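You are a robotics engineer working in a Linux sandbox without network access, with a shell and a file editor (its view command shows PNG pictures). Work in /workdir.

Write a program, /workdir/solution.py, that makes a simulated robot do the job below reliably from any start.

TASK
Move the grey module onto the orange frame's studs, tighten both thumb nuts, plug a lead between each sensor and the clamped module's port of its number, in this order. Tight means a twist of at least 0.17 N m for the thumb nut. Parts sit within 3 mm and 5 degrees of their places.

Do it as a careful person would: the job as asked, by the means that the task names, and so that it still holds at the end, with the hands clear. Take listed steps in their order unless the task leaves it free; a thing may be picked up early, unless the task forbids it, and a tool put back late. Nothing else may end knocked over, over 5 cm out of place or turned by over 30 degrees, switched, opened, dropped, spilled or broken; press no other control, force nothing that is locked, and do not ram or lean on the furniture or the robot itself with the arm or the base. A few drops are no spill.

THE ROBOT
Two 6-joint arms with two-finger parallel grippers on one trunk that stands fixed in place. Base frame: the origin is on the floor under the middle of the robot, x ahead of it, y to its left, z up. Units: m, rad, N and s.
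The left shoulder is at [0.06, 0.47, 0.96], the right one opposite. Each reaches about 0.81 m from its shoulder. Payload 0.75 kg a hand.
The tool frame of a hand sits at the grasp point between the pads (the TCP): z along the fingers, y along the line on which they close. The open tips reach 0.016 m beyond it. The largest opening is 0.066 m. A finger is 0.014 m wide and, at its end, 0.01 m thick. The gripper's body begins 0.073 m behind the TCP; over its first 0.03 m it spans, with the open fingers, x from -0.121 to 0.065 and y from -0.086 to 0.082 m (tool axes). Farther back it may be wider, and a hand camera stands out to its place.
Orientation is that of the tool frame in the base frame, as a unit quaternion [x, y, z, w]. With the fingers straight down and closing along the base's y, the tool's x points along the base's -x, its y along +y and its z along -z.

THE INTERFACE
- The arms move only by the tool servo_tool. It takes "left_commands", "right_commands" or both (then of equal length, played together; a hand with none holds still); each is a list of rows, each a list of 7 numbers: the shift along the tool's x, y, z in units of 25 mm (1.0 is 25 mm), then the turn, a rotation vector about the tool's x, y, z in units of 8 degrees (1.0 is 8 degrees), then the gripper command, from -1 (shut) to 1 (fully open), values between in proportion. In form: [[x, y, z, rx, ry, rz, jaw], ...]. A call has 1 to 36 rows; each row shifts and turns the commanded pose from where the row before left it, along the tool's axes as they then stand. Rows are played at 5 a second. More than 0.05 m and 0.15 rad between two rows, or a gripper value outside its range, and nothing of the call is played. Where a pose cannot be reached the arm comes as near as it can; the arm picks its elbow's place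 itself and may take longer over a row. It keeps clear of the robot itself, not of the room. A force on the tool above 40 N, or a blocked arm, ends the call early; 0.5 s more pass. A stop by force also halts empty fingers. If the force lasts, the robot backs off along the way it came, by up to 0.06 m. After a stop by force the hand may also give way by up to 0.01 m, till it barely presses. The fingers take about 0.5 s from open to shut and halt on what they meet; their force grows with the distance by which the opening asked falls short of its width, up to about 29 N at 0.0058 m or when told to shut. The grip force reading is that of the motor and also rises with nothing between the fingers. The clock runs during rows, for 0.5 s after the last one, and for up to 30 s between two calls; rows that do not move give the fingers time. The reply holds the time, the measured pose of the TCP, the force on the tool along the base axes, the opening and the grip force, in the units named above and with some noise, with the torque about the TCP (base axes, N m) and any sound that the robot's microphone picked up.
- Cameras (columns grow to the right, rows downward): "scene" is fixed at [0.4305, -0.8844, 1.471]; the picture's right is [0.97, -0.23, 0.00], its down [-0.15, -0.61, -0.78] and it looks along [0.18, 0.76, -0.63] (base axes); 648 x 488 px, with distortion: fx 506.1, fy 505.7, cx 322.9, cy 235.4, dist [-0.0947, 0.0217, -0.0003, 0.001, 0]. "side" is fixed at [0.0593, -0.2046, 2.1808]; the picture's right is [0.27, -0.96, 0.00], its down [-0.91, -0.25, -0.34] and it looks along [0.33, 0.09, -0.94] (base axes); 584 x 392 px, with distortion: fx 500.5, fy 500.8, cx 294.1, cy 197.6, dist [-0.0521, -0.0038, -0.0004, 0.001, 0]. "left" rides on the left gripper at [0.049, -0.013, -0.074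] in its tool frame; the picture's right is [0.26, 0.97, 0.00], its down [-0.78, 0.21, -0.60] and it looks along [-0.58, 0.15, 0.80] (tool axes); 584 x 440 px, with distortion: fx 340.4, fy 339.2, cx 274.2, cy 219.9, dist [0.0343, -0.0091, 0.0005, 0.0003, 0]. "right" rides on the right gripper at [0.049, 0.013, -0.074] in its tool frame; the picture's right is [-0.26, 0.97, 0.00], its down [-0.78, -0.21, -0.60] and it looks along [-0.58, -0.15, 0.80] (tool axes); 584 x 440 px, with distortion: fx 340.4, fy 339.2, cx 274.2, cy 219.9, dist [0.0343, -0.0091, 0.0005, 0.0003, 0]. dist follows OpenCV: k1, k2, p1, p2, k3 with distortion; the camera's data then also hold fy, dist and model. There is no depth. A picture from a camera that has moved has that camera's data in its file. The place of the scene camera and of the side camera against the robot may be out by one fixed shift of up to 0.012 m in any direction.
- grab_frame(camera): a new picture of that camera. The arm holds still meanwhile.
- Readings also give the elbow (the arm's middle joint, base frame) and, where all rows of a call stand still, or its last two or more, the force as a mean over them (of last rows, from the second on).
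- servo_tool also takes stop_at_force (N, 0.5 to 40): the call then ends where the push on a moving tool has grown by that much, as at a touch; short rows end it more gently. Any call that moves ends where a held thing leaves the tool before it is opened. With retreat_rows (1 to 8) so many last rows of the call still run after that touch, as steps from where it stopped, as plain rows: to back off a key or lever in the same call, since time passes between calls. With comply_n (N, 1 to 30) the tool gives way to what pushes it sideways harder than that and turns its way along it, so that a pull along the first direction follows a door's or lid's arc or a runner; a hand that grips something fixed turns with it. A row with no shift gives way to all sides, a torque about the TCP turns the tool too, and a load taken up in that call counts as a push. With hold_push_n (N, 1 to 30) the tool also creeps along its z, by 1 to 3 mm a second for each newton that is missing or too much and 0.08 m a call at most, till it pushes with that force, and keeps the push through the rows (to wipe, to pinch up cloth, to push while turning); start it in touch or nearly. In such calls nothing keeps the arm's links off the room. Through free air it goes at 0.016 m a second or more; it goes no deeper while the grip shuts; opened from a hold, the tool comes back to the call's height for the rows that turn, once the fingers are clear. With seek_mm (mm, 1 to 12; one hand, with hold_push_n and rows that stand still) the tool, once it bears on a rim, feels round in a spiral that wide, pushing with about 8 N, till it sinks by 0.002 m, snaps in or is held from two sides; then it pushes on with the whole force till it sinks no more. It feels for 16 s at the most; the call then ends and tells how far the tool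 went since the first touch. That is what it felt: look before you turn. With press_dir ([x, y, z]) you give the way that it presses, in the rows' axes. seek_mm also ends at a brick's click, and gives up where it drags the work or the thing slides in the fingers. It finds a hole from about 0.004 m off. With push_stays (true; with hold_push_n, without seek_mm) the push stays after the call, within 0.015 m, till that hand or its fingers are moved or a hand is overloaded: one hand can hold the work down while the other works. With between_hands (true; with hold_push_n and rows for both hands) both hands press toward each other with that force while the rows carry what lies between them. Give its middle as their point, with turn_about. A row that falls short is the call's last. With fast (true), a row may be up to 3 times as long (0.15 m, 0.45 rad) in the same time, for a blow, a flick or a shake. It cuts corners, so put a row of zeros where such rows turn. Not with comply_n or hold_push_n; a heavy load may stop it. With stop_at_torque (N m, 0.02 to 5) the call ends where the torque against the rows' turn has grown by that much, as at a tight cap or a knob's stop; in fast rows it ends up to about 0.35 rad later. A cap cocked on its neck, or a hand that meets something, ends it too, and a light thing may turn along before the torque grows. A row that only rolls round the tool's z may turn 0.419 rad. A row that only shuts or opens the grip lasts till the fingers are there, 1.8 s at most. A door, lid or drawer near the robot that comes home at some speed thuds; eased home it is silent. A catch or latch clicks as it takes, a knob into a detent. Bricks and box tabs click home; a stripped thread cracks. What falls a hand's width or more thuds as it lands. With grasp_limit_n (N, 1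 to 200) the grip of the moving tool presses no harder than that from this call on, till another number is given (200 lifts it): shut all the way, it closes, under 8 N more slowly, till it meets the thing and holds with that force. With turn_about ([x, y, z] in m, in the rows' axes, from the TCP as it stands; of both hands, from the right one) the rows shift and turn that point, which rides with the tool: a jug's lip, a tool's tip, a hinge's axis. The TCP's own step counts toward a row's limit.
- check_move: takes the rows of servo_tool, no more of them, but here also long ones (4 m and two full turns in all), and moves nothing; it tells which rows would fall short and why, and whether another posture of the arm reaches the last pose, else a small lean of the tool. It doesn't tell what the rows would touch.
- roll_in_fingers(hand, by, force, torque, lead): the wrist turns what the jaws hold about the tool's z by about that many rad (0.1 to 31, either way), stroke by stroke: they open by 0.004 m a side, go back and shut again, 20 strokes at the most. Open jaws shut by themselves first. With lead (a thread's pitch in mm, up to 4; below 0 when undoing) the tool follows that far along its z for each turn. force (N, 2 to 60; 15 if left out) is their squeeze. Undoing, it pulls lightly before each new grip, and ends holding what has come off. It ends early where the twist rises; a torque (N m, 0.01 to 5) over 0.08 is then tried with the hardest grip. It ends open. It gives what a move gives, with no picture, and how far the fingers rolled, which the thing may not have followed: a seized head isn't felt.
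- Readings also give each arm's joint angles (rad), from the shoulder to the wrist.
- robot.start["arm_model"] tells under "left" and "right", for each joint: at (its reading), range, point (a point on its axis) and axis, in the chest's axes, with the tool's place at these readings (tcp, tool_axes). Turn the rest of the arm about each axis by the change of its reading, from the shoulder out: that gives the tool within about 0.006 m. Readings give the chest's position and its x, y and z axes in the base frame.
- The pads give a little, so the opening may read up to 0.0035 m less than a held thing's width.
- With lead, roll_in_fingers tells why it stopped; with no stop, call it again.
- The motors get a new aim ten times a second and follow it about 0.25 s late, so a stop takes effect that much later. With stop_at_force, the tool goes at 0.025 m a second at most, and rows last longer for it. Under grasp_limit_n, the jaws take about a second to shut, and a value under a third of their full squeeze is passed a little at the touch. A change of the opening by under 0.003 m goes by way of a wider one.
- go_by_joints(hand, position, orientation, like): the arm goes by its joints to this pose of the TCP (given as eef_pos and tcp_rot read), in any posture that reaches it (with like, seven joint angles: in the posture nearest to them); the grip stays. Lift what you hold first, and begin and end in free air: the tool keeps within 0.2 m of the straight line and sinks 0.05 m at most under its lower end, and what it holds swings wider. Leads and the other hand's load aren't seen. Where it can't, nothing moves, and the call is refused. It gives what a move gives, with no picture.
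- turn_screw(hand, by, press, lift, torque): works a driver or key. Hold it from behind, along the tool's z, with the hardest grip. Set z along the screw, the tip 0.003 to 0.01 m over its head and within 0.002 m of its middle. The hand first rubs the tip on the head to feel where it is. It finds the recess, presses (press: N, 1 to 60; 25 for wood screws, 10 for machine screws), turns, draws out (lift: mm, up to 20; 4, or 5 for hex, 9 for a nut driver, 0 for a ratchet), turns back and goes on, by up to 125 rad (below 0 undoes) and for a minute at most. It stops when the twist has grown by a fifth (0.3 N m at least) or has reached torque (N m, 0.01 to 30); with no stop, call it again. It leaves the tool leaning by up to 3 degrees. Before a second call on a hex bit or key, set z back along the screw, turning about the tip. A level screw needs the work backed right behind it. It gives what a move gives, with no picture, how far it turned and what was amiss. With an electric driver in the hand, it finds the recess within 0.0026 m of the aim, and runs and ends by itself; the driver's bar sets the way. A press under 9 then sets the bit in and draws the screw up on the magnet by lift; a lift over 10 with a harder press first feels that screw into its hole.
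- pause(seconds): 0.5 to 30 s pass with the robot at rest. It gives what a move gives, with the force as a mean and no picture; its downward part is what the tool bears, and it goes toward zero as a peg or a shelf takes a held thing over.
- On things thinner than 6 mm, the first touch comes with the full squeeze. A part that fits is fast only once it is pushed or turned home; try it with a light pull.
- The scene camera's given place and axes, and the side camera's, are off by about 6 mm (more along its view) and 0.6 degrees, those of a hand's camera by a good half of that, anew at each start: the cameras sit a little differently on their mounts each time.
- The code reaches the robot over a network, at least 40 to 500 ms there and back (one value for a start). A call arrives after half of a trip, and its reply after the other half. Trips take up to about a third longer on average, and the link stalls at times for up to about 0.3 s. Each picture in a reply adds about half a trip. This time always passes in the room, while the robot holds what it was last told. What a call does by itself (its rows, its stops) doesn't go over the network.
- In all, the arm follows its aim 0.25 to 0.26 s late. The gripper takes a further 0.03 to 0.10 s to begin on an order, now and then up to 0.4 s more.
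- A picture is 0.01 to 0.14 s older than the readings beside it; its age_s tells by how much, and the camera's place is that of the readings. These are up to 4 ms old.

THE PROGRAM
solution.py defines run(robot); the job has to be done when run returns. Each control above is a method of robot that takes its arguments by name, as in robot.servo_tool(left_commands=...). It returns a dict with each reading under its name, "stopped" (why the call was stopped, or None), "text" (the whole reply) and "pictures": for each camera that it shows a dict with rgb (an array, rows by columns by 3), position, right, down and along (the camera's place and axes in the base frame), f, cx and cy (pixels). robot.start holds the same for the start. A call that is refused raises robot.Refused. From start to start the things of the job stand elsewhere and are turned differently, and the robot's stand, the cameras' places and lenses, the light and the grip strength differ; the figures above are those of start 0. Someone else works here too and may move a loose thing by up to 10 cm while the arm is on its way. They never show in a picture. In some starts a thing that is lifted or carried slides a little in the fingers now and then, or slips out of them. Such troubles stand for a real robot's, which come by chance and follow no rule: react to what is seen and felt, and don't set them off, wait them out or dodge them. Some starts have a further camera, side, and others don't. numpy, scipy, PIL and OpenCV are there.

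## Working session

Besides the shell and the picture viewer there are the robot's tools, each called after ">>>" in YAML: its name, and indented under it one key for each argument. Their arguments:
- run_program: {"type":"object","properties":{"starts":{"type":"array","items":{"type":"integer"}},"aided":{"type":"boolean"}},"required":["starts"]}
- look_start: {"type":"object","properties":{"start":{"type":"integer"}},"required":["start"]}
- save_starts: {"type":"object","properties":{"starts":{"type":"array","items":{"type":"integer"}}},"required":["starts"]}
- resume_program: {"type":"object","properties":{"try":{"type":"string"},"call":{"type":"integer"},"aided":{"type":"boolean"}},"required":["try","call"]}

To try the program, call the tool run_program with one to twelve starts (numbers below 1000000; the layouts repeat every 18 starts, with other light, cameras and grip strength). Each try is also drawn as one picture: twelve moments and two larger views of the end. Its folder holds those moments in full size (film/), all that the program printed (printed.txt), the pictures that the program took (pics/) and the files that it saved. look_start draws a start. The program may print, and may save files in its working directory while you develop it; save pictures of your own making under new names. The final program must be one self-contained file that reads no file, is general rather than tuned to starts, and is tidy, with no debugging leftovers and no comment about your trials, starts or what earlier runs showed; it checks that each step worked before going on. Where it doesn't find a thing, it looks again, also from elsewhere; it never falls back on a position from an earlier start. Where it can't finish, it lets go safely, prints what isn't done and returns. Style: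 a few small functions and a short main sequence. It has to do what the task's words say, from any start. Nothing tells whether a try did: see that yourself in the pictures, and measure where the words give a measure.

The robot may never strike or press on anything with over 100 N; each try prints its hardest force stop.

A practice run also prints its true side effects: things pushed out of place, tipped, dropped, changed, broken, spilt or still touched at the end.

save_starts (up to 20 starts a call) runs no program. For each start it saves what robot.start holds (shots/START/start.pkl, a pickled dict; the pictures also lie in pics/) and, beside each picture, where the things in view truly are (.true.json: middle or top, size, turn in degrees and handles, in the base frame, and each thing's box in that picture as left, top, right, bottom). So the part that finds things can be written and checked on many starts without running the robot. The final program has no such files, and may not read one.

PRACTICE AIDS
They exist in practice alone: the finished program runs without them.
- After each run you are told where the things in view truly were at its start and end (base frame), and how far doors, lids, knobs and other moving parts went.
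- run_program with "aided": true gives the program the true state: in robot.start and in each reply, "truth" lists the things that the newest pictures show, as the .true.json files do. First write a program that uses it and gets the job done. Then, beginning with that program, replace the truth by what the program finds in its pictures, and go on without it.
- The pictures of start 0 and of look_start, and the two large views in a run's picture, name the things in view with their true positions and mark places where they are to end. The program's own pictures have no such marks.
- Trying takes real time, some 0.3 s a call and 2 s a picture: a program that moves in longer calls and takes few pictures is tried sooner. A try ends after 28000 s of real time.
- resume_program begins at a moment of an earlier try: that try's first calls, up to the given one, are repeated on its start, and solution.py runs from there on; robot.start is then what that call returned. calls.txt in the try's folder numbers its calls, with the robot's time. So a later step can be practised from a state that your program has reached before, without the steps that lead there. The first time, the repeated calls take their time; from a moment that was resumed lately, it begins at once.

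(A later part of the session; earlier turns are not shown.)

```bash
cd /workdir && cat src/62_module.py src/64_nuts.py src/90_main.py
```

```text
# ---------------------------------------------------------------- the module

MODULE_BALLS = np.array([(0, y, .026, .029) for y in (-.045, -.015, .015, .045)]
                        + [(x, y, .003, .006) for x in (-.02, .02) for y in (-.117, -.085, .085, .117)])


def search_places(job, arm, near=None):
    """Points to look at: round where a thing was last, then all over the arm's part of the table."""
    last = [] if near is None else [(*near[:2], job.room.table)]
    around = ((-.04, .3), (.1, .3), (.14, .15), (.08, .48), (-.1, .16), (-.08, .48), (0, 0))
    return np.array(last + [job.room.frame[:3, 3] + (x, y * arm.side, -PLATE_HEIGHT) for x, y in around])


def from_above(arm, point, distance, attempt=0):
    return face(arm, np.asarray(point), distance, (0, .5, -.5)[attempt % 3], 32 * DEG, (2.6, -2.6)[attempt % 2] * arm.side)


def overview(job, arm, point, distance, attempt):
    """A view of a place from above, by this arm unless the place is on the other's side."""
    arm = arm if point[1] * arm.side > -.04 else arm.other
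    park(arm.other)
    try:
        return from_above(arm, point, distance, attempt)
    except Trouble:
        return face(arm, point, distance + .12, tilt=60 * DEG)


def place_module(room, T):
    room.put('module', T, *BODY)
    room.put('flange', T, FLANGE * [-1, -1, 0], FLANGE)


def module_in(job, view, point, half):
    """Pose of the module in a view, standing on the table, the plate or the studs; or None."""
    plate = job.room.frame[2, 3]
    fits = [find_module(view, z, point, half) for z in (job.room.table, plate + .005)]
    fits = [Fit([view], module_edges, fit.T, spread(.01, .1), (4, 3, 2, 2)) for fit in fits if fit]
    return max(fits, key=lambda fit: fit.support).T if fits else None


def locate_module(job, near=None):
    arms = job.arms if near is None or near[1] > job.room.frame[1, 3] - .02 else job.arms[::-1]
    for arm in arms:
        park(arm.other)
        for attempt, point in enumerate(search_places(job, arm, near)):
            T = module_in(job, from_above(arm, point, .33, attempt), point, .22)
            if T is not None:
                place_module(job.room, T)
                T = module_in(job, from_above(arm, T[:3, 3], .22, attempt), T[:3, 3], .05)
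            if T is not None:
                place_module(job.room, T)
                return T
    raise Trouble('the module is nowhere to be seen')


def module_grips():
    """Tool poses in the module's axes that take its body across the width, and what each costs."""
    grips, costs = [], []
    for tilt, way, roll, along in itertools.product(np.r_[0:40:10, 40:61:5] * DEG, (1, -1), (0, np.pi), np.arange(5) * .0125):
        R = leaning(way * np.pi / 2, tilt, roll)
        grips.append(pose(R, np.array([0, -way * along, .025 + .004 * np.sin(tilt)]) - .008 * R[:, 2]))
        costs.append(.6 * tilt ** 2 + 25 * along)
    return grips, np.array(costs)


def grip_costs(job, arm, grips, T):
    """For each grip, what it costs this arm to come down on the module at T; infinite where it cannot."""
    boxes = dict(job.room.boxes)
    place_module(job.room, T)
    qs = np.array([[arm.joints_for(shifted(T @ G, lift * Z)) for G in grips] for lift in (0, .03, .06)])
    room = np.min([arm.clearance(q, WIDEST, alone=True) for q in qs], 0)
    job.room.boxes = boxes
    free = arm.slack(qs).min(0)
    smooth = np.abs(qs[0] - qs[2]).max(1) < .8
    return np.where((free > .02) & (room > .0015) & smooth, 4 * np.maximum(.25 - free, 0) + 30 * np.maximum(.07 - free, 0), np.inf)


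def module_plan(job, T):
    """The next carry (arm, grip, where to): to the studs, or to a stop from which an arm can get it there.

    At the end of an arm's reach the module goes onto the studs leaning back a little."""
    frame, (grips, costs) = job.room.frame, module_grips()
    leans, line = np.array([0, 3, 6, 9]) * DEG, HOLES[0, 0] * X
    seats = [frame @ SEAT @ pose(about(1, -a), line + (FLANGE[0] + line[0]) * a * Z) @ pose(p=-line) for a in leans]
    stops = [frame @ flat(.008, y, SEAT[2, 3]) for y in (.05, .02, -.02)]
    stops += [flat(*T[:3, 3], heading(T[:3, 0]) + turn) for turn in (1.5, -1.5)]
    places = seats + stops
    table = np.array([[grip_costs(job, arm, grips, place) for place in places + [T]] for arm in job.arms])
    legs = table[:, :, None] + table[:, None, :-1] + costs + .7
    onward = np.r_[8 * leans, np.full(len(stops), np.inf)]
    for _ in range(2):
        onward[len(seats):] = (legs[:, len(seats):-1].min((0, 3)) + onward).min(1)
    total = legs[:, -1] + onward[:, None]
    if not np.isfinite(total.min()):
        raise Trouble('no grip gets the module to the studs')
    k, goal, grip = np.unravel_index(total.argmin(), total.shape)
    return job.arms[k], grips[grip], places[goal], goal < len(seats)


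def pick_module(job, arm, T, grip):
    arm.grip(WIDEST)
    arm.move(shifted(T @ grip, .055 * Z))
    arm.settle(shifted(T @ grip, .045 * Z), within=2 * MM, tries=3)
    fit = Fit([look(arm)], module_edges, T, spread(.004, .03), (16, 10, 6, 4, 3))
    if fit.share < .4 or norm(gap(fit.T, T)[:3]) > .008:
        raise Trouble('the module is no longer where it was')
    arm.slide(T @ grip)
    if arm.settle(T @ grip, within=2 * MM, tries=3) < 5 * MM:
        arm.grip(0., grasp_limit_n=200)
    if abs(arm.width - 2 * BODY[1][0]) > .005:
        raise Trouble('the %s hand missed the module' % arm.hand)
    for name in ('module', 'flange'):
        job.room.boxes.pop(name, None)
    arm.carry(MODULE_BALLS, grip)
    arm.slide(shifted(arm.pose, .07 * Z))


def held_module(arm, grip):
    """The grip on the module as the other hand's camera shows it; the module can slide and swing between the pads."""
    view, guess = anchored(look(arm.other)), arm.pose @ inv(grip)
    free = carried(spread([.006, .002, .006], [.012, .12, .012]), arm.pose, guess[:3, 3])
    starts = [arm.pose @ pose(about(1, a * DEG)) @ inv(grip) for a in (0, 4, -4, 9, -9, 15, -15)]
    starts += [guess @ pose(p=step) for step in (.007 * Y, -.007 * Y, -.007 * Z)]
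    fit = max((Fit([view], module_edges, guess, free, (12, 8, 5, 3, 2), T) for T in starts), key=lambda f: f.support)
    say('held', mmdeg(gap(fit.T, guess)), int(fit.support), round(fit.share, 2))  #DEV
    return inv(fit.T) @ arm.pose if fit.support > 55 else grip


def carry_module(job, T):
    """One carry of the module."""
    arm, grip, place, last = module_plan(job, T)
    park(arm.other)
    pick_module(job, arm, T, grip)
    job.module = place

    def measure():
        seen = held_module(arm, grip)
        return place @ seen, apply(inv(seen), HOLES[0, 0] * X)

    try:
        arm.move(shifted(place @ grip, .04 * Z), .6)
        from_above(arm.other, place[:3, 3] + [0, -.06 * arm.side, .03], .21)
        if last:
            rim = job.room.frame[2, 3] + STUD_HEIGHT - apply(place, HOLES[0, 0] * X)[2]
            feel_in(arm, measure, rim, lambda goal, point: bear_down(arm, goal, point, (0, 2, 5, 8)) < 2.5 * MM)
            let_go(arm)
        else:
            put_down(arm, measure()[0])
    finally:
        place_module(job.room, place)


def mount_module(job):
    seat = job.room.frame @ SEAT
    for _ in range(4):
        job.module = locate_module(job, None if job.module is None else job.module[:3, 3])
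        miss = gap(job.module, seat)
        say('module at', job.module[:3, 3] * 1000, 'miss', mmdeg(miss), tr(job, 'module'))  #DEV
        if norm(miss[:3]) < .004 and norm(miss[3:]) < 2 * DEG:
            place_module(job.room, seat)
            return
        carry_module(job, job.module)
    raise Trouble('the module does not sit on the studs')


# ---------------------------------------------------------------- the thumb nuts

NUT_BALLS, NUT_OPENING, THREAD, PITCH, TWIST = np.array([[0, 0, .013, .012]]), .04, .006, .001, .17
NUT_BOX, NUT_TILTS = ((-.011, -.011, 0), (.011, .011, NUT_HEIGHT)), np.array([0, 10, 20, 25, 30, 35, 40, 45]) * DEG


def nut_grip(azimuth, tilt):
    """Pose of a tool that holds a nut, from the nut's foot."""
    R = leaning(azimuth, tilt)
    return pose(R, .015 * Z - R @ [.0027, 0, .009])


def azimuth_of(T):
    return heading(np.cross(T[:3, 1], Z))


def facing(grip, azimuth):
    """A grip on a round part, turned about the part's axis to this azimuth."""
    return flat(0, 0, 0, azimuth - azimuth_of(grip)) @ grip


def place_nuts(job, places):
    """Notes where loose nuts stand."""
    job.nuts = places
    job.room.clear('nut')
    for k, p in enumerate(places):
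        job.room.put(('nut', k), pose(p=p), *NUT_BOX)
        job.room.open_up(p)


def arcs(arm, foot, tilt, lifts, opening=NUT_OPENING, margin=2 * MM):
    """Runs of azimuths, clockwise, at which the open hand can stand round a nut."""
    azimuths = heading(foot - arm.shoulder) + np.arange(170, -171, -5) * DEG
    qs = np.array([[arm.joints_for(shifted(nut_grip(a, tilt), foot + lift * Z)) for a in azimuths] for lift in lifts])
    good = (arm.slack(qs).min(0) > .04) & (qs[..., 2].min(0) > .7)
    good &= np.min([arm.clearance(q, opening, True) for q in qs], 0) > margin
    good[1:] &= np.abs(np.diff(qs, axis=1)).max((0, 2)) < .3
    return [np.array([a for a, _ in run]) for ok, run in itertools.groupby(zip(azimuths, good), lambda x: x[1]) if ok]


def stroke(arm, foot, tilt):
    """Azimuths of the longest stroke that turns a nut with this tilt."""
    return max(arcs(arm, foot, tilt, (0, .012)), key=len, default=[])


def middle_spot(job):
    """A place on the table that both arms reach."""
    return np.array([job.room.frame[0, 3] - PLATE[0] - .04, 0, job.room.table])


def locate_nut(job, taker):
    """Place of a loose nut on the table."""
    points = [*job.nuts, *search_places(job, job.left), middle_spot(job), *search_places(job, job.right)]
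    for attempt, point in enumerate(points):
        found = find_nuts(overview(job, taker, point, .3, attempt), job.room.table, point, .25)
        found = [p for p in found if job.room.distance(p + .02 * Z) > -.012]
        for p in sorted(found, key=lambda p: norm(p - taker.shoulder)):
            close = find_nuts(overview(job, taker, p, .17, attempt), job.room.table, p, .12)
            if any(norm(p - q) < .015 for q in close):
                close.sort(key=lambda q: norm(p - q))
                place_nuts(job, close + [q for q in found if all(norm(q - c) > .02 for c in close)])
                return close[0]
    raise Trouble('no loose nut is to be seen')


def nut_in(view, guess, covariance):
    """Fit of a nut near a guessed pose."""
    steps = [0 * Z] + [.005 * s * axis for axis in np.eye(3) for s in (1, -1)]
    fits = [Fit([view], nut_edges, guess, covariance, (12, 8, 6, 4), shifted(guess, step)) for step in steps]
    return max(fits, key=lambda fit: fit.support)


def held_nut(arm, grip):
    """The grip on a nut as the hand's own camera shows it."""
    guess = arm.pose @ inv(grip)
    fit = nut_in(look(arm), guess, carried(spread([.003, .0015, .003], [.01, .06, .01]), arm.pose, guess[:3, 3]))
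    say('held nut', mmdeg(gap(inv(arm.pose) @ fit.T, inv(grip))), int(fit.support), round(fit.share, 2), arm.width)  #DEV
    return inv(fit.T) @ arm.pose if fit.share > .4 else grip


def nut_approach(job, arm, tilts):
    """A grip on the first of the loose nuts with one of these tilts, the first being the best; or None."""
    foot, others = job.nuts[0], job.nuts[1:]
    place_nuts(job, others)
    choices = [(min(len(run), 6) - k, nut_grip(run[len(run) // 2], tilt))
               for k, tilt in enumerate(tilts) for run in arcs(arm, foot, tilt, (0, .02, .045), NUT_OPENING + .008, 3.5 * MM)]
    place_nuts(job, [foot] + others)
    return max(choices, key=lambda choice: choice[0])[1] if choices else None


def pick_nut(job, arm, grip):
    """Takes up the first of the loose nuts; gives the grip as it came out."""
    if grip is None:
        raise Trouble('the %s hand cannot get at the nut' % arm.hand)
    foot = job.nuts[0]
    park(arm.other)
    arm.grip(NUT_OPENING + .008)
    arm.move(shifted(grip, foot + .045 * Z))
    arm.settle(shifted(grip, foot + .03 * Z), within=2 * MM, tries=3)
    fit = nut_in(look(arm), pose(p=foot), spread([.003, .003, .002], .01))
    say('nut seen', (fit.T[:3, 3] - foot) * 1000, int(fit.support), round(fit.share, 2), 'tilt', round(between(grip[:3, 2], -Z) / DEG))  #DEV
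    if fit.share < .45:
        raise Trouble('the nut is no longer where it was')
    arm.slide(shifted(grip, fit.T[:3, 3]))
    if arm.settle(shifted(grip, fit.T[:3, 3]), within=1.5 * MM, tries=5) < 4 * MM:
        arm.grip(0., grasp_limit_n=200)
    if abs(arm.width - 2 * NUT_RADIUS) > .004:
        raise Trouble('the %s hand missed the nut' % arm.hand)
    grip = shifted(arm.pose, -fit.T[:3, 3])
    arm.carry(NUT_BALLS, grip)
    arm.slide(shifted(arm.pose, .03 * Z))
    place_nuts(job, job.nuts[1:])
    return held_nut(arm, grip)


def pass_nut(job, arm):
    """Carries a nut to where the other arm can take it."""
    spot = middle_spot(job)
    grip = pick_nut(job, arm, nut_approach(job, arm, [tilt for tilt in NUT_TILTS if len(stroke(arm, spot, tilt)) > 3]))
    run = stroke(arm, spot, between(grip[:3, 2], -Z))
    if not len(run):
        raise Trouble('the %s hand cannot pass the nut on' % arm.hand)
    nearest = run[np.abs(wrap(run - azimuth_of(arm.pose))).argmin()]
    put_down(arm, shifted(facing(grip, nearest), spot), NUT_OPENING)
    place_nuts(job, [spot] + job.nuts)


def swing(arm, grip, foot, to, push=None, **options):
    """Turns the hand round a nut to an azimuth; gives the angle turned clockwise, and why it was stopped."""
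    ahead = heading(foot - arm.shoulder)
    start, to = ahead + wrap(np.array([azimuth_of(arm.pose), to]) - ahead)
    stops = [arm.joints_for(shifted(facing(grip, a), foot)) for a in np.linspace(start, to, 2 + int(abs(to - start) / .13))]
    reply = arm.follow(stops[1:], 1.6, None if push is None else (inv(grip)[:3, 3], -push * Z, 0 * Z), **options)
    if push is not None: say('   swing', round((start - ahead - wrap(azimuth_of(arm.pose) - ahead)) / DEG), (apply(arm.pose, inv(grip)[:3, 3]) - foot) * 1000, reply[arm.hand + '_wrist_torque'][2], arm.width, nut_truth(foot))  #DEV
    return start - ahead - wrap(azimuth_of(arm.pose) - ahead), reply['stopped']


def stud_foot(job, arm):
    """Where a tight nut stands on the stud of this arm's side."""
    return apply(job.room.frame, STUDS[job.arms.index(arm)] * [1, 1, 0] + (SEAT[2, 3] + FLANGE[2]) * Z)


def nut_height(view, foot):
    """How high a nut stands on its stud, or None if there is none."""
    fit = nut_in(view, pose(p=foot + THREAD / 2 * Z), spread([.0015, .0015, .003], .01))
    off = fit.T[:3, 3] - foot
    say('   on stud', off * 1000, int(fit.support), round(fit.share, 2), nut_truth(foot))  #DEV
    return off[2] if fit.share > .55 and fit.support > 20 and norm(off[:2]) < .004 else None


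def start_nut(job, arm, tilts):
    """Sets a loose nut on this arm's stud and gives it its first turn."""
    foot = stud_foot(job, arm)
    locate_nut(job, arm)
    if nut_approach(job, arm, tilts) is None:
        pass_nut(job, arm.other)
        locate_nut(job, arm)
    grips = [pick_nut(job, arm, nut_approach(job, arm, tilts))]
    run = stroke(arm, foot, between(grips[0][:3, 2], -Z))
    if len(run) < 4:
        raise Trouble('the nut sits askew in the %s hand' % arm.hand)

    def measure():
        swing(arm, grips[-1], foot + .02 * Z, run[0])
        grips.append(facing(held_nut(arm, grips[-1]), run[0]))
        return shifted(grips[-1], foot + THREAD / 2 * Z), inv(grips[-1])[:3, 3]

    def attempt(goal, point):
        if bear_down(arm, goal, point, (0, 2, 4)) > .006:
            return False
        job.turned[arm.hand] = swing(arm, grips[-1], apply(arm.pose, point), run[:19][-1], push=4)[0]
        return is_fast(arm, point)

    arm.move(shifted(facing(grips[0], run[0]), foot + .035 * Z), .6)
    feel_in(arm, measure, .007, attempt)
    let_go(arm, NUT_OPENING, .03)


def regrip_nut(arm, foot, grip, height):
    """Swings the open hand to a grip round the nut on a stud, and shuts it; gives the nut's height."""
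    arm.grip(NUT_OPENING)
    swing(arm, grip, foot + height * Z, azimuth_of(grip))
    seen = nut_height(look(arm), foot)
    if seen is None:
        raise Trouble('no nut stands on the %s stud' % arm.hand)
    height = np.clip((height + seen) / 2, 0, THREAD)
    if arm.settle(shifted(grip, foot + height * Z), inv(grip)[:3, 3], 2.5 * MM) > 6 * MM:
        raise Trouble('the %s hand does not get round the nut' % arm.hand)
    arm.grip(0., grasp_limit_n=200)
    return height


def tighten_nut(job, arm, tilt):
    """Turns a nut down stroke by stroke till the twist stops it, then on till the hardest grip slips."""
    foot = stud_foot(job, arm)
    run, height, tight = stroke(arm, foot, tilt), THREAD, False
    grip = nut_grip(run[0], tilt)
    arm.grip(NUT_OPENING)
    arm.move(shifted(grip, foot + .03 * Z))
    arm.slide(shifted(grip, foot + height * Z))
    while True:
        height = regrip_nut(arm, foot, grip, height)
        if tight:
            swing(arm, grip, foot + height * Z, run[0] - 40 * DEG, push=0)
            arm.grip(NUT_OPENING); nut_height(look(arm), foot)  #DEV
            return let_go(arm, NUT_OPENING)
        to_go = THREAD / PITCH * 2 * np.pi - job.turned[arm.hand]
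        if to_go < -6 * np.pi:
            raise Trouble('the %s nut does not get tight' % arm.hand)
        end = max(run[-1], run[0] - max(to_go + .5, 1.))
        turned, stopped = swing(arm, grip, foot + height * Z, end, push=0, stop_at_torque=TWIST)
        job.turned[arm.hand] += max(turned, .2)
        tight = 'torque' in str(stopped) and height < THREAD / 2 + MM


def fit_nut(job, arm):
    foot = stud_foot(job, arm)
    lengths = {tilt: len(stroke(arm, foot, tilt)) for tilt in NUT_TILTS}
    tilts = sorted((tilt for tilt in NUT_TILTS if lengths[tilt] > 6), key=lengths.get, reverse=True)
    if not tilts:
        raise Trouble('the %s stud is out of reach' % arm.hand)
    if arm.hand not in job.turned or nut_height(from_above(arm, foot, .17), foot) is None:
        start_nut(job, arm, tilts)
    tighten_nut(job, arm, tilts[0])
    job.room.put(('stud', arm.hand), pose(p=foot), *NUT_BOX)


# ---------------------------------------------------------------- the main sequence


def free_hands(job, setbacks):
    """Puts back whatever the hands hold, and takes them out of the work."""
    for arm in job.arms:
        if arm.held:
            put_down(arm, arm.taken_at, min(arm.width + .02, WIDEST))
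        elif not is_parked(arm):
            let_go(arm, np.clip(arm.width + .016, arm.opening, WIDEST), .05)


def persist(job, step, *arguments, recover=free_hands, tries=6):
    """Does a step, and takes it up anew when it goes wrong; tells whether it is done."""
    for setbacks in range(1, tries + 1):
        try:
            step(job, *arguments)
            return True
        except (Trouble, job.robot.Refused) as trouble:
            print('%s: %s' % (step.__name__, trouble))
            film(job)  #DEV
        for _ in range(3):
            try:
                recover(job, setbacks)
                break
            except (Trouble, job.robot.Refused) as trouble:
                print('%s: %s' % (recover.__name__, trouble))
    return False
```

```bash
cd /workdir && cat src/66_leads.py src/67_pass.py
```

```text
# ---------------------------------------------------------------- taking a lead from the table

PLUG_BALLS = np.array([(0, 0, .004, .004), (0, 0, .016, .0075), (0, 0, .03, .007), (0, 0, .042, .007)])
PLUG_BOX, PLUG_OPENING = ((-.0065, -.0065, 0), (.0065, .0065, .046)), .03
HOLD, STUB, DROOP = .033, .04, .035  # where the pads take a plug; cable left under a pinch; the cable's bending radius
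CABLE_BALLS = np.array([[0, 0, PLUG + STUB, CABLE_RADIUS]])


def middle(plug):
    return apply(plug, HOLD * Z)


def level(v):
    return unit(v * [1, 1, 0])


def place_plugs(job, plugs):
    """Notes where loose plugs lie."""
    job.plugs = plugs
    job.room.clear('loose')
    for k, plug in enumerate(plugs):
        job.room.put(('loose', k), plug, *PLUG_BOX)
        job.room.open_up(middle(plug))


def lying_plugs(job, view, point, half):
    """Notes the plugs that a view shows lying on the table or the plate near a point, and gives them."""
    fits, plugs = [], []
    for z in (job.room.table, job.room.frame[2, 3]):
        near_plate = (np.abs(apply(inv(job.room.frame), point)[:2]) < PLATE + half - .1).all()
        if z == job.room.table or near_plate:
            found = find_plugs(view, flat(*point[:2], z + PLUG_RADIUS), half, np.arange(0, 360, 10) * DEG,
                               spread([.004, .004, .0015], [.05, .05, .15]))
            fits += [fit for fit in found if -.004 < job.room.solid(middle(fit.T), skip='loose') < .016]
    for fit in sorted(fits, key=lambda fit: -fit.support):
        if all(norm(middle(fit.T) - middle(plug)) > .012 for plug in plugs):
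            plugs.append(fit.T)
    place_plugs(job, plugs + [old for old in job.plugs if all(norm(middle(old) - middle(new)) > .02 for new in plugs)])
    return plugs


def trace_cable(view, plug):
    """Places along the cable of a lying plug, each given as the pose of a plug that would lie there."""
    cable, trail, sunk = cv2.GaussianBlur(yellow(view), (0, 0), 1.2), [], (PLUG_RADIUS - CABLE_RADIUS) * Z
    point, way = apply(plug, PLUG * Z) - sunk / 2, level(plug[:3, 2])
    for _ in range(24):
        ways = about(2, np.arange(-48, 49, 3) * DEG) @ way
        score = view.sample(cable, point + ways[:, None] * np.linspace(.004, .012, 5)[:, None])[0].mean(1)
        if score.max() < .5:
            break
        way = unit((score ** 6 * (ways @ way) ** 2) @ ways)
        point = np.r_[(point + .01 * way)[:2], (middle(plug) - sunk)[2]]
        trail.append(pose(axes_along(way, Z), point + sunk - HOLD * way))
    return trail


def doubt(job, view, plug):
    """What speaks against a lying plug: cables across or beside it, and earlier tries at it."""
    around = apply(flat(*middle(plug), heading(plug[:3, 2])), overhead(view, -.003, (0, 0), (.012, .022), .001))
    return 12 * view.sample(yellow(view), around)[0].mean() + sum(norm(middle(plug) - p) < .015 for p in job.tried)


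def lying_grip(job, plug):
    """The best (cost, pose) of the right hand to take a lying plug with; the cost is infinite if there is none."""
    arm, plugs, poses, costs = job.right, job.plugs, [], []
    for skew, way, tilt, roll in itertools.product((0, 15, -15, 30, -30, 42, -42), (0, 180), range(0, 56, 9), (0, 180)):
        R = leaning(heading(plug[:3, 2]) + (skew + way) * DEG, tilt * DEG, roll * DEG)
        reach = .0163 - (.0052 - .0049 * np.sin(tilt * DEG)) / np.cos(tilt * DEG)
        poses.append(pose(R, middle(plug) - R @ [.0027, 0, reach - .004 * np.sin(tilt * DEG)]))
        costs.append(1.5 * (skew * DEG) ** 2 + .6 * (tilt * DEG) ** 2)
    place_plugs(job, [other for other in plugs if other is not plug])
    qs = np.array([[arm.joints_for(shifted(T, lift * Z)) for T in poses] for lift in (.004, .025, .05)])
    free = np.min([arm.clearance(q, PLUG_OPENING, True) for q in qs], 0)
    place_plugs(job, plugs)
    slack = arm.slack(qs).min(0)
    costs = costs + 4 * np.maximum(.25 - slack, 0) + 100 * np.maximum(.005 - free, 0)
    costs[(slack < .04) | (free < .002) | (np.abs(qs[0] - qs[2]).max(1) > .8)] = np.inf
    return costs.min(), poses[costs.argmin()]


def locate_lead(job):
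    """A loose plug and the pose to take it with; where none can be taken, None and a pose to pinch a cable with."""
    arm, frame, pinches = job.right, job.room.frame[:3, 3], []
    around = ((-.1, -.24), (.03, -.28), (.15, -.19), (-.02, -.4), (-.16, -.08), (-.03, 0), (.14, -.36), (-.16, .1), (0, .24))
    points = [*map(middle, job.plugs), *(frame + (x, y, -PLATE_HEIGHT) for x, y in around * 2)]
    arm.grip(WIDEST)
    for attempt, point in enumerate(points):
        place_plugs(job, [plug for plug in job.plugs if norm(middle(plug) - point) > .01])
        view = overview(job, arm, point, .22, attempt)
        plugs = lying_plugs(job, view, point, .2)
        choices = [(cost + 5 * middle(plug)[0] + doubt(job, view, plug), plug, T)
                   for plug in plugs for cost, T in [lying_grip(job, plug)] if cost < np.inf]
        say('plugs', [(middle(p) * 1000).round().tolist() for p in plugs], [round(c[0], 2) for c in choices])  #DEV
        if choices:
            return min(choices, key=lambda choice: choice[0])[1:]
        for plug in plugs:
            for k, spot in enumerate(trace_cable(view, plug)[3::2]):
                job.room.open_up(middle(spot))
                cost, T = lying_grip(job, spot)
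                pinches += [(cost + .05 * k + doubt(job, view, spot), T)] * int(cost < np.inf)
        if pinches and len(points) - attempt < 2 * len(around) - 1:
            return None, min(pinches, key=lambda pinch: pinch[0])[1]
    raise Trouble('no loose lead is to be seen')


def lay_down(job, arm):
    """Lays the lead that a hand holds out on a free part of the table, where the right hand gets at it."""
    frame = job.room.frame[:3, 3]
    start, end = (frame + (x, y, -PLATE_HEIGHT) for x, y in (((-.03, -.22), (-.03, -.42)) if arm is job.right else ((-.15, -.12), (-.15, .08))))
    axes = [leaning(heading(end - arm.shoulder) + turn * DEG, tilt * DEG, roll * DEG)
            for turn, tilt, roll in itertools.product((0, 40), (15, 35), (0, 90, -90, 180))]
    courses = [[pose(R, start + .34 * Z), pose(R, start + .2 * Z), pose(R, end + .035 * Z)] for R in axes]
    travel = [.2 * np.abs(arm.joints_for(course[0]) - arm.joints).sum() for course in courses]
    course = cheapest(courses, course_costs(arm, courses) + travel)
    arm.insist([*lifted(arm, job.room.table + .34), arm.joints_for(course[0])], 'with a lead', pace=.5)
    for T in course[1:]:
        arm.slide(T)
    let_go(arm, PLUG_OPENING)
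    place_plugs(job, [])


def toward(arm, shift):
    """Postures that take a hand straight on by a shift, as nearly as its joints allow."""
    q = arm.joints_for(shifted(arm.pose, shift))
    return arm.straight(arm.tool_at(np.clip(q, np.minimum(LOWEST + arm.offsets + .15, arm.joints), HIGHEST + arm.offsets - .02)))


def lifted(arm, height):
    return toward(arm, max(height - arm.pose[2, 3], 0) * Z)


def shift_lead(job, T):
    """Pinches a lying cable at pose T of the right hand and lays its lead out anew."""
    arm = job.right
    arm.slide(shifted(T, .003 * Z))
    bear_down(arm, shifted(T, -.006 * Z), np.zeros(3), (0, 1))
    arm.grip(0., grasp_limit_n=200)
    say('pinched', arm.width, (arm.pose - T)[:3, 3] * 1000)  #DEV
    arm.press(arm.pose, (0, 0, 0), 0 * Z)
    if not .0012 < arm.width < .007:
        raise Trouble('the right hand missed the cable')
    lay_down(job, arm)


def plug_in_view(view, guess, covariance):
    """Fit of a plug near a guessed pose."""
    starts = [guess @ pose(p=.005 * step) for step in (0 * Z, X, -X, Y, -Y, Z, -Z)]
    return max((Fit([view], plug_edges, guess, covariance, (12, 8, 6, 4, 3), T) for T in starts), key=lambda fit: fit.support)


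def pick_lead(job):
    """Takes a lying plug into the right hand; a lead that lies badly for that is first laid out anew."""
    arm = job.right
    for _ in range(4):
        plug, T = locate_lead(job)
        job.tried.append(apply(T, .011 * Z))
        park(job.left)
        arm.grip(PLUG_OPENING)
        arm.move(shifted(T, .045 * Z))
        arm.settle(shifted(T, .03 * Z), within=2 * MM, tries=3)
        if plug is not None:
            return pick_plug(job, plug, T)
        shift_lead(job, T)
    raise Trouble('no plug comes to lie where the right hand can take it')


def pick_plug(job, plug, T):
    """The right hand, which is over pose T, takes up a lying plug."""
    arm = job.right
    fit = plug_in_view(look(arm), plug, spread([.003, .003, .0015], [.03, .03, .08]))
    say('plug seen', mmdeg(gap(fit.T, plug)), int(fit.support), round(fit.share, 2), 'tilt', round(between(T[:3, 2], -Z) / DEG))  #DEV
    place_plugs(job, [other for other in job.plugs if norm(middle(other) - middle(plug)) > .045])
    if fit.share < .5:
        raise Trouble('the plug is no longer where it was')
    T = shifted(T, (middle(fit.T) - middle(plug)) * [1, 1, .5])
    arm.slide(shifted(T, .003 * Z))
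    if arm.settle(T, within=1.5 * MM, tries=5) < 4 * MM:
        arm.grip(0., grasp_limit_n=200)
    if abs(arm.width - 2 * PLUG_RADIUS) > .003:
        raise Trouble('the right hand missed the plug')
    axis = arm.pose[:3, :3].T @ plug[:3, 2] * [1, 0, 1]
    arm.carry(PLUG_BALLS, inv(pose(axes_along(axis, Y), apply(inv(arm.pose), middle(fit.T)) * [1, 0, 1]) @ pose(p=-HOLD * Z)))
    arm.slide(shifted(arm.pose, .05 * Z))


# ---------------------------------------------------------------- passing a lead from hand to hand

PLUG_TILT, CATCH_OPENING, RISE = 68 * DEG, .05, .13
ORBIT = np.array([[0, -.12, .14], [.085, -.085, .14]])


def plug_grip(azimuth):
    """Pose of the tool that holds an upright plug, from the plug's tip."""
    R = leaning(azimuth, PLUG_TILT)
    return pose(R, HOLD * Z - R @ [.0027, 0, .006])


def cable_grip(azimuth):
    """Pose of the tool that pinches the cable over an upright plug, from the plug's tip."""
    R = leaning(azimuth, PLUG_TILT, np.pi)
    return pose(R, (PLUG + STUB) * Z - R @ [.0027, 0, .003])


def along(arm, length):
    """The point so far from the tip of the plug that a hand holds, or that hangs under its pinch."""
    return apply(arm.pose @ inv(arm.hold), length * Z)


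def path_cost(arm, qs, opening=None, margin=.012, alone=False):
    """What a row of postures costs in room and ease; infinite if it can't be followed."""
    slack, turn = arm.slack(qs).min(), np.abs(np.diff(qs, axis=0)).max(initial=0)
    free = arm.clearance(qs[::-2], opening, alone).min() if slack > 0 and turn < .5 else -1
    return 6 * max(.25 - slack, 0) + turn + 60 * max(margin - free, 0) if free > 0 else np.inf


def course_costs(arm, courses, *options):
    """The costs of courses, each of poses joined by straight lines."""
    return np.array([path_cost(arm, np.vstack([arm.joints_for(course[0]), *map(arm.straight, course[1:], course)]), *options)
                     for course in courses])


def onward_costs(arm, courses, sequels, costs, most):
    """For each course, the least cost of a sequel that begins near the posture in which it ends."""
    ends, starts = (np.array([arm.joints_for(course[k]) for course in some]) for some, k in ((courses, -1), (sequels, 0)))
    change = (np.abs(ends[:, None] - starts) * [1, 1, 1, 1, 1, .5]).max(2)
    return np.where(change < most, costs + .5 * change, np.inf).min(1)


def cheapest(choices, costs):
    say('course', np.argmin(costs), np.round(costs, 1) if len(costs) < 16 else round(min(costs), 2))  #DEV
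    if not np.isfinite(min(costs)):
        raise Trouble('no posture suits the lead')
    return choices[np.argmin(costs)]


def passing_spot(job):
    """A place in front of the sensors where both hands reach the tip of a hanging plug."""
    x, y, z = job.room.frame[:3, 3]
    return np.array([min(x - .1, .42), np.clip(y, -.04, .02), z + .18])


def hanging_end(root, way, length):
    """Where the tip of a plug comes to hang from this length of cable, which leaves a point in the given way."""
    bend = DROOP * (1 + way[2])
    return root + bend * way * [1, 1, 0] / max(norm(way[:2]), .3) - (length - bend + PLUG) * Z


def taut_courses(arm, root):
    """Courses that draw the cable of a held plug straight down from a point, the plug in line, and their costs.

    Each begins with the cable slack, and the plug farther out to the side."""
    courses, costs = [], []
    for turn, lean in itertools.product(np.arange(-60, 61, 12) * DEG, np.array([14, 26, 38]) * DEG):
        axes = about(2, heading(root - arm.shoulder) + turn) @ about(1, lean)
        R = axes @ axes_along(arm.hold[2, :3], Z).T
        boot = pose(R, root - R @ apply(inv(arm.hold), PLUG * Z))
        courses.append([shifted(boot, -.125 * level(axes[:, 2]) - (RISE - .02) * Z),
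                        *(shifted(boot, (STUB - CABLE + slack) * axes[:, 2]) for slack in (.055, -.02))])
        costs.append(2 * lean + .2 * abs(turn))
    return courses, course_costs(arm, courses, None, .02, True) + costs


def high_root(job):
    """Where the left hand pinches a lead that hangs from it to the passing spot."""
    return passing_spot(job) + (PLUG + STUB + RISE) * Z


def hold_up(job):
    """Lifts a lead by the plug in the right hand till the other one hangs at the passing spot."""
    arm, tip, courses, costs = job.right, passing_spot(job), [], []
    for turn, tilt, roll in itertools.product((0, 20, -20, 40, -40), (60, 75), (0, 45, -45, 90, -90, 135, -135, 180)):
        R = leaning(heading(tip - arm.shoulder) + turn * DEG, tilt * DEG, roll * DEG)
        root, way = R @ apply(inv(arm.hold), PLUG * Z), R @ arm.hold[2, :3]
        high = pose(R, tip - hanging_end(root, way, CABLE))
        courses.append([high, shifted(high, -.06 * Z - .05 * level(R[:, 2]))])
        costs.append(2 * max(way[2], 0) - level(R[:, 2]) @ way + .005 * abs(turn))
    costs += course_costs(arm, courses) + onward_costs(arm, courses, *taut_courses(arm, high_root(job)), 1.5)
    high, up = arm.joints_for(cheapest(courses, costs)[0]), lifted(arm, job.room.table + .32)
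    arm.insist([*up, np.r_[up[-1][0], high[1:]], high], 'with a lead', pace=.5)


def turn_down(job):
    """The right hand brings its plug down beside the left one, tip first; then the left one rises."""
    left, right = job.arms
    root = along(left, PLUG + STUB)
    right.slide(shifted(right.pose, -.06 * Z - .05 * level(right.pose[:3, 2])))
    courses, costs = taut_courses(right, high_root(job))
    paths = [np.linspace(right.joints, right.joints_for(course[0]), 16) for course in courses]
    for k, qs in enumerate(paths):
        span = norm(chain(right.shoulder, qs)[2] - root, axis=1)
        costs[k] += path_cost(right, qs, None, .03) + 50 * max(span.max() - max(span[0], .18), 0)
    right.insist(cheapest(paths, costs)[-1:], 'with a lead', pace=.6)
    left.slide(shifted(left.pose, high_root(job) - root))


def let_hang(job):
    """The right hand draws the kinks out of the cable over its plug, and lets go; gives where the tip comes to hang."""
    left, right = job.arms
    root = along(left, PLUG + STUB)
    courses, costs = taut_courses(right, root)
    courses = [[right.pose, *course[1:]] for course in courses]
    _, slack, taut = cheapest(courses, costs + course_costs(right, courses) + [norm(gap(c[0], c[1])) for c in courses])
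    way = unit(slack[:3, 3] - taut[:3, 3])
    right.slide(slack)
    bear_down(right, taut, apply(inv(right.hold), PLUG * Z), (2,), step=.007, up=way)
    length = norm(along(right, PLUG) - root)
    say('taut', round(length * 1000), 'lean', round(between(way, Z) / DEG), 'alpha', round(between(right.hold[2, :3], -Z) / DEG), right.hold[2, 0].round(1)); film(job)  #DEV
    right.press(right.pose, (0, 0, 0), 0 * Z)
    right.grip(CATCH_OPENING)
    right.slide(shifted(right.pose, -.05 * right.pose[:3, 2]))
    return root - .025 * level(way) - (length + PLUG - .012) * Z


def find_hanging(arm, plug, half):
    """Pose of a plug that hangs near a guessed one, once it has stopped swinging; or None."""
    misses = 0
    for _ in range(8):
        view = look(arm)
        fit, before = find_free_plug(view, apply(plug, PLUG * Z), half), plug
        say('hanging', arm.hand, fit and (int(fit.support), round(fit.share, 2), (middle(fit.T) - middle(plug)) * 1000, fit.T[:3, 2], plug_truth(fit.T)))  #DEV
        plug, misses = (fit.T, misses) if fit else (plug, misses + 1)
        moved, sight = middle(plug) - middle(before), unit(middle(plug) - view.T[:3, 3])
        if fit and norm(moved - .5 * sight * (moved @ sight)) < max(.006, half / 6):
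            return plug
        if misses == 2:
            break
        arm.call('pause', seconds=1.3)
    return None


def approach(arm, grip, tip):
    """Two poses from which to look at a hanging plug, and that of the grip on it."""
    return [eyeing(arm, grip[:3, :3], tip + .04 * Z, distance) for distance in (.19, .135)] + [shifted(grip, tip)]


def sight_hanging(arm, course, tip):
    """Comes up to a hanging plug along a course laid out for its likely tip; gives its pose."""
    arm.grip(CATCH_OPENING)
    arm.room.put(('hanging',), pose(p=tip), (-.01, -.01, 0), (.01, .01, .12))
    try:
        arm.move(course[0])
    finally:
        arm.room.clear('hanging')
    for rise in (0, .07, -.045):
        higher = shifted(course[0], rise * Z)
        if rise and course_costs(arm, [[arm.pose, higher]])[0] < np.inf:
            arm.slide(higher)
        if (plug := find_hanging(arm, pose(p=tip + rise * Z), .06)) is not None:
            arm.slide(shifted(course[1], middle(plug) - tip - HOLD * Z))
            if (plug := find_hanging(arm, plug, .025)) is not None:
                return plug
    raise Trouble('the %s camera does not see the plug hang still' % arm.hand)


def catch(arm, course, tip, length):
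    """Shuts a hand on a hanging lead, so far from its plug's tip; gives the grip."""
    plug = sight_hanging(arm, course, tip)
    point = apply(plug, min(length, PLUG) * Z) + max(length - PLUG, 0) * unit(plug[:3, 2] + Z)
    grip, across = shifted(course[2], -tip - length * Z), course[2][:3, 1]
    lean = across * (np.cross(Z, plug[:3, 2]) @ across) * (length < PLUG)
    poses = [pose(rot(share * lean), point) @ grip for share in (1, .7, .4, 0)]
    courses = [[arm.pose, shifted(T, -.04 * level(T[:3, 2])), T] for T in poses]
    _, before, T = cheapest(courses, course_costs(arm, courses, CATCH_OPENING, .004) + 8 * norm(lean) * np.arange(4))
    arm.slide(before)
    arm.slide(T)
    arm.settle(T, within=2 * MM, tries=3)
    arm.grip(0., grasp_limit_n=200)
    say('caught', arm.hand, arm.width)  #DEV
    return inv(pose(axes_along(Z + np.cross(lean, Z)), point) @ pose(p=-length * Z)) @ arm.pose


def escort_spots(sensor):
    """Where the tip of the second plug dangles while the first goes into a sensor, and where it is then taken."""
    return sensor + (-.06, .1, .085), sensor + (-.11, .03, .085)


def pinch_cable(job, sensor):
    """The left hand takes the cable just over the plug that hangs at the passing spot."""
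    arm, tip = job.left, passing_spot(job)
    grips = [cable_grip(heading(tip - arm.shoulder) + turn * DEG) for turn in range(-50, 51, 10)]
    courses = [approach(arm, G, tip) + [shifted(G, spot) for spot in (tip + RISE * Z, *escort_spots(sensor))] for G in grips]
    costs = [2 * between(level(G[:3, 2]), -Y) for G in grips]
    grip = catch(arm, cheapest(courses, course_costs(arm, courses, CATCH_OPENING, .012, True) + costs), tip, PLUG + STUB)
    if not .0012 < arm.width < .007:
        raise Trouble('the left hand missed the cable')
    arm.carry(CABLE_BALLS, grip)


def take_hanging(job, tip, socket):
    """The right hand takes the plug that hangs from the left one, in a posture that suits the socket."""
    arm = job.right
    courses = [approach(arm, plug_grip(heading(tip - arm.shoulder) + turn * DEG), tip) for turn in range(-60, 61, 10)]
    costs = course_costs(arm, courses, CATCH_OPENING) + onward_costs(arm, courses, *ways_in(job, plug_grip(0), socket), 1)
    costs += [.3 * between(level(course[-1][:3, 2]), -level(job.left.pose[:3, 2])) for course in courses]
    own_plug(arm, catch(arm, cheapest(courses, costs), tip, HOLD))


def own_plug(arm, grip):
    """Checks that a hand has shut on a plug, and notes how it holds it."""
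    if abs(arm.width - 2 * PLUG_RADIUS) > .003:
        raise Trouble('the right hand missed the plug')
    arm.carry(PLUG_BALLS, held_plug(arm, grip))


def held_plug(arm, grip):
    """The grip on a plug as the hand's own camera shows it."""
    held = inv(grip)
    axes, centre = axes_along(held[:3, 2] * [1, 0, 1], Y), middle(held) * [1, 0, 1]
    shifts = np.array([pose(p=(0, y, z - HOLD)) for y in np.arange(-6, 7) * 1.5 * MM for z in np.arange(-6, 7) * 1.5 * MM])
    guesses = [arm.pose @ pose(about(1, pitch) @ axes, centre) @ shifts for pitch in np.arange(-40, 41, 5) * DEG]
    covariance = carried(spread([.004, .0007, .004], [.015, .15, .015]), arm.pose, apply(arm.pose, held[:3, 3]))
    fit = max(fit_plugs(look(arm), guesses, covariance, 8), key=lambda fit: fit.support)
    say('held plug', (middle(inv(arm.pose) @ fit.T) - centre) * 1000, 'alpha', round(between(fit.T[:3, 2], -arm.pose[:3, 2]) / DEG), int(fit.support), round(fit.share, 2), arm.width, plug_truth(fit.T))  #DEV
    if fit.share < .5:
        raise Trouble('the right camera does not make out the plug in its hand')
    return inv(fit.T) @ arm.pose
```

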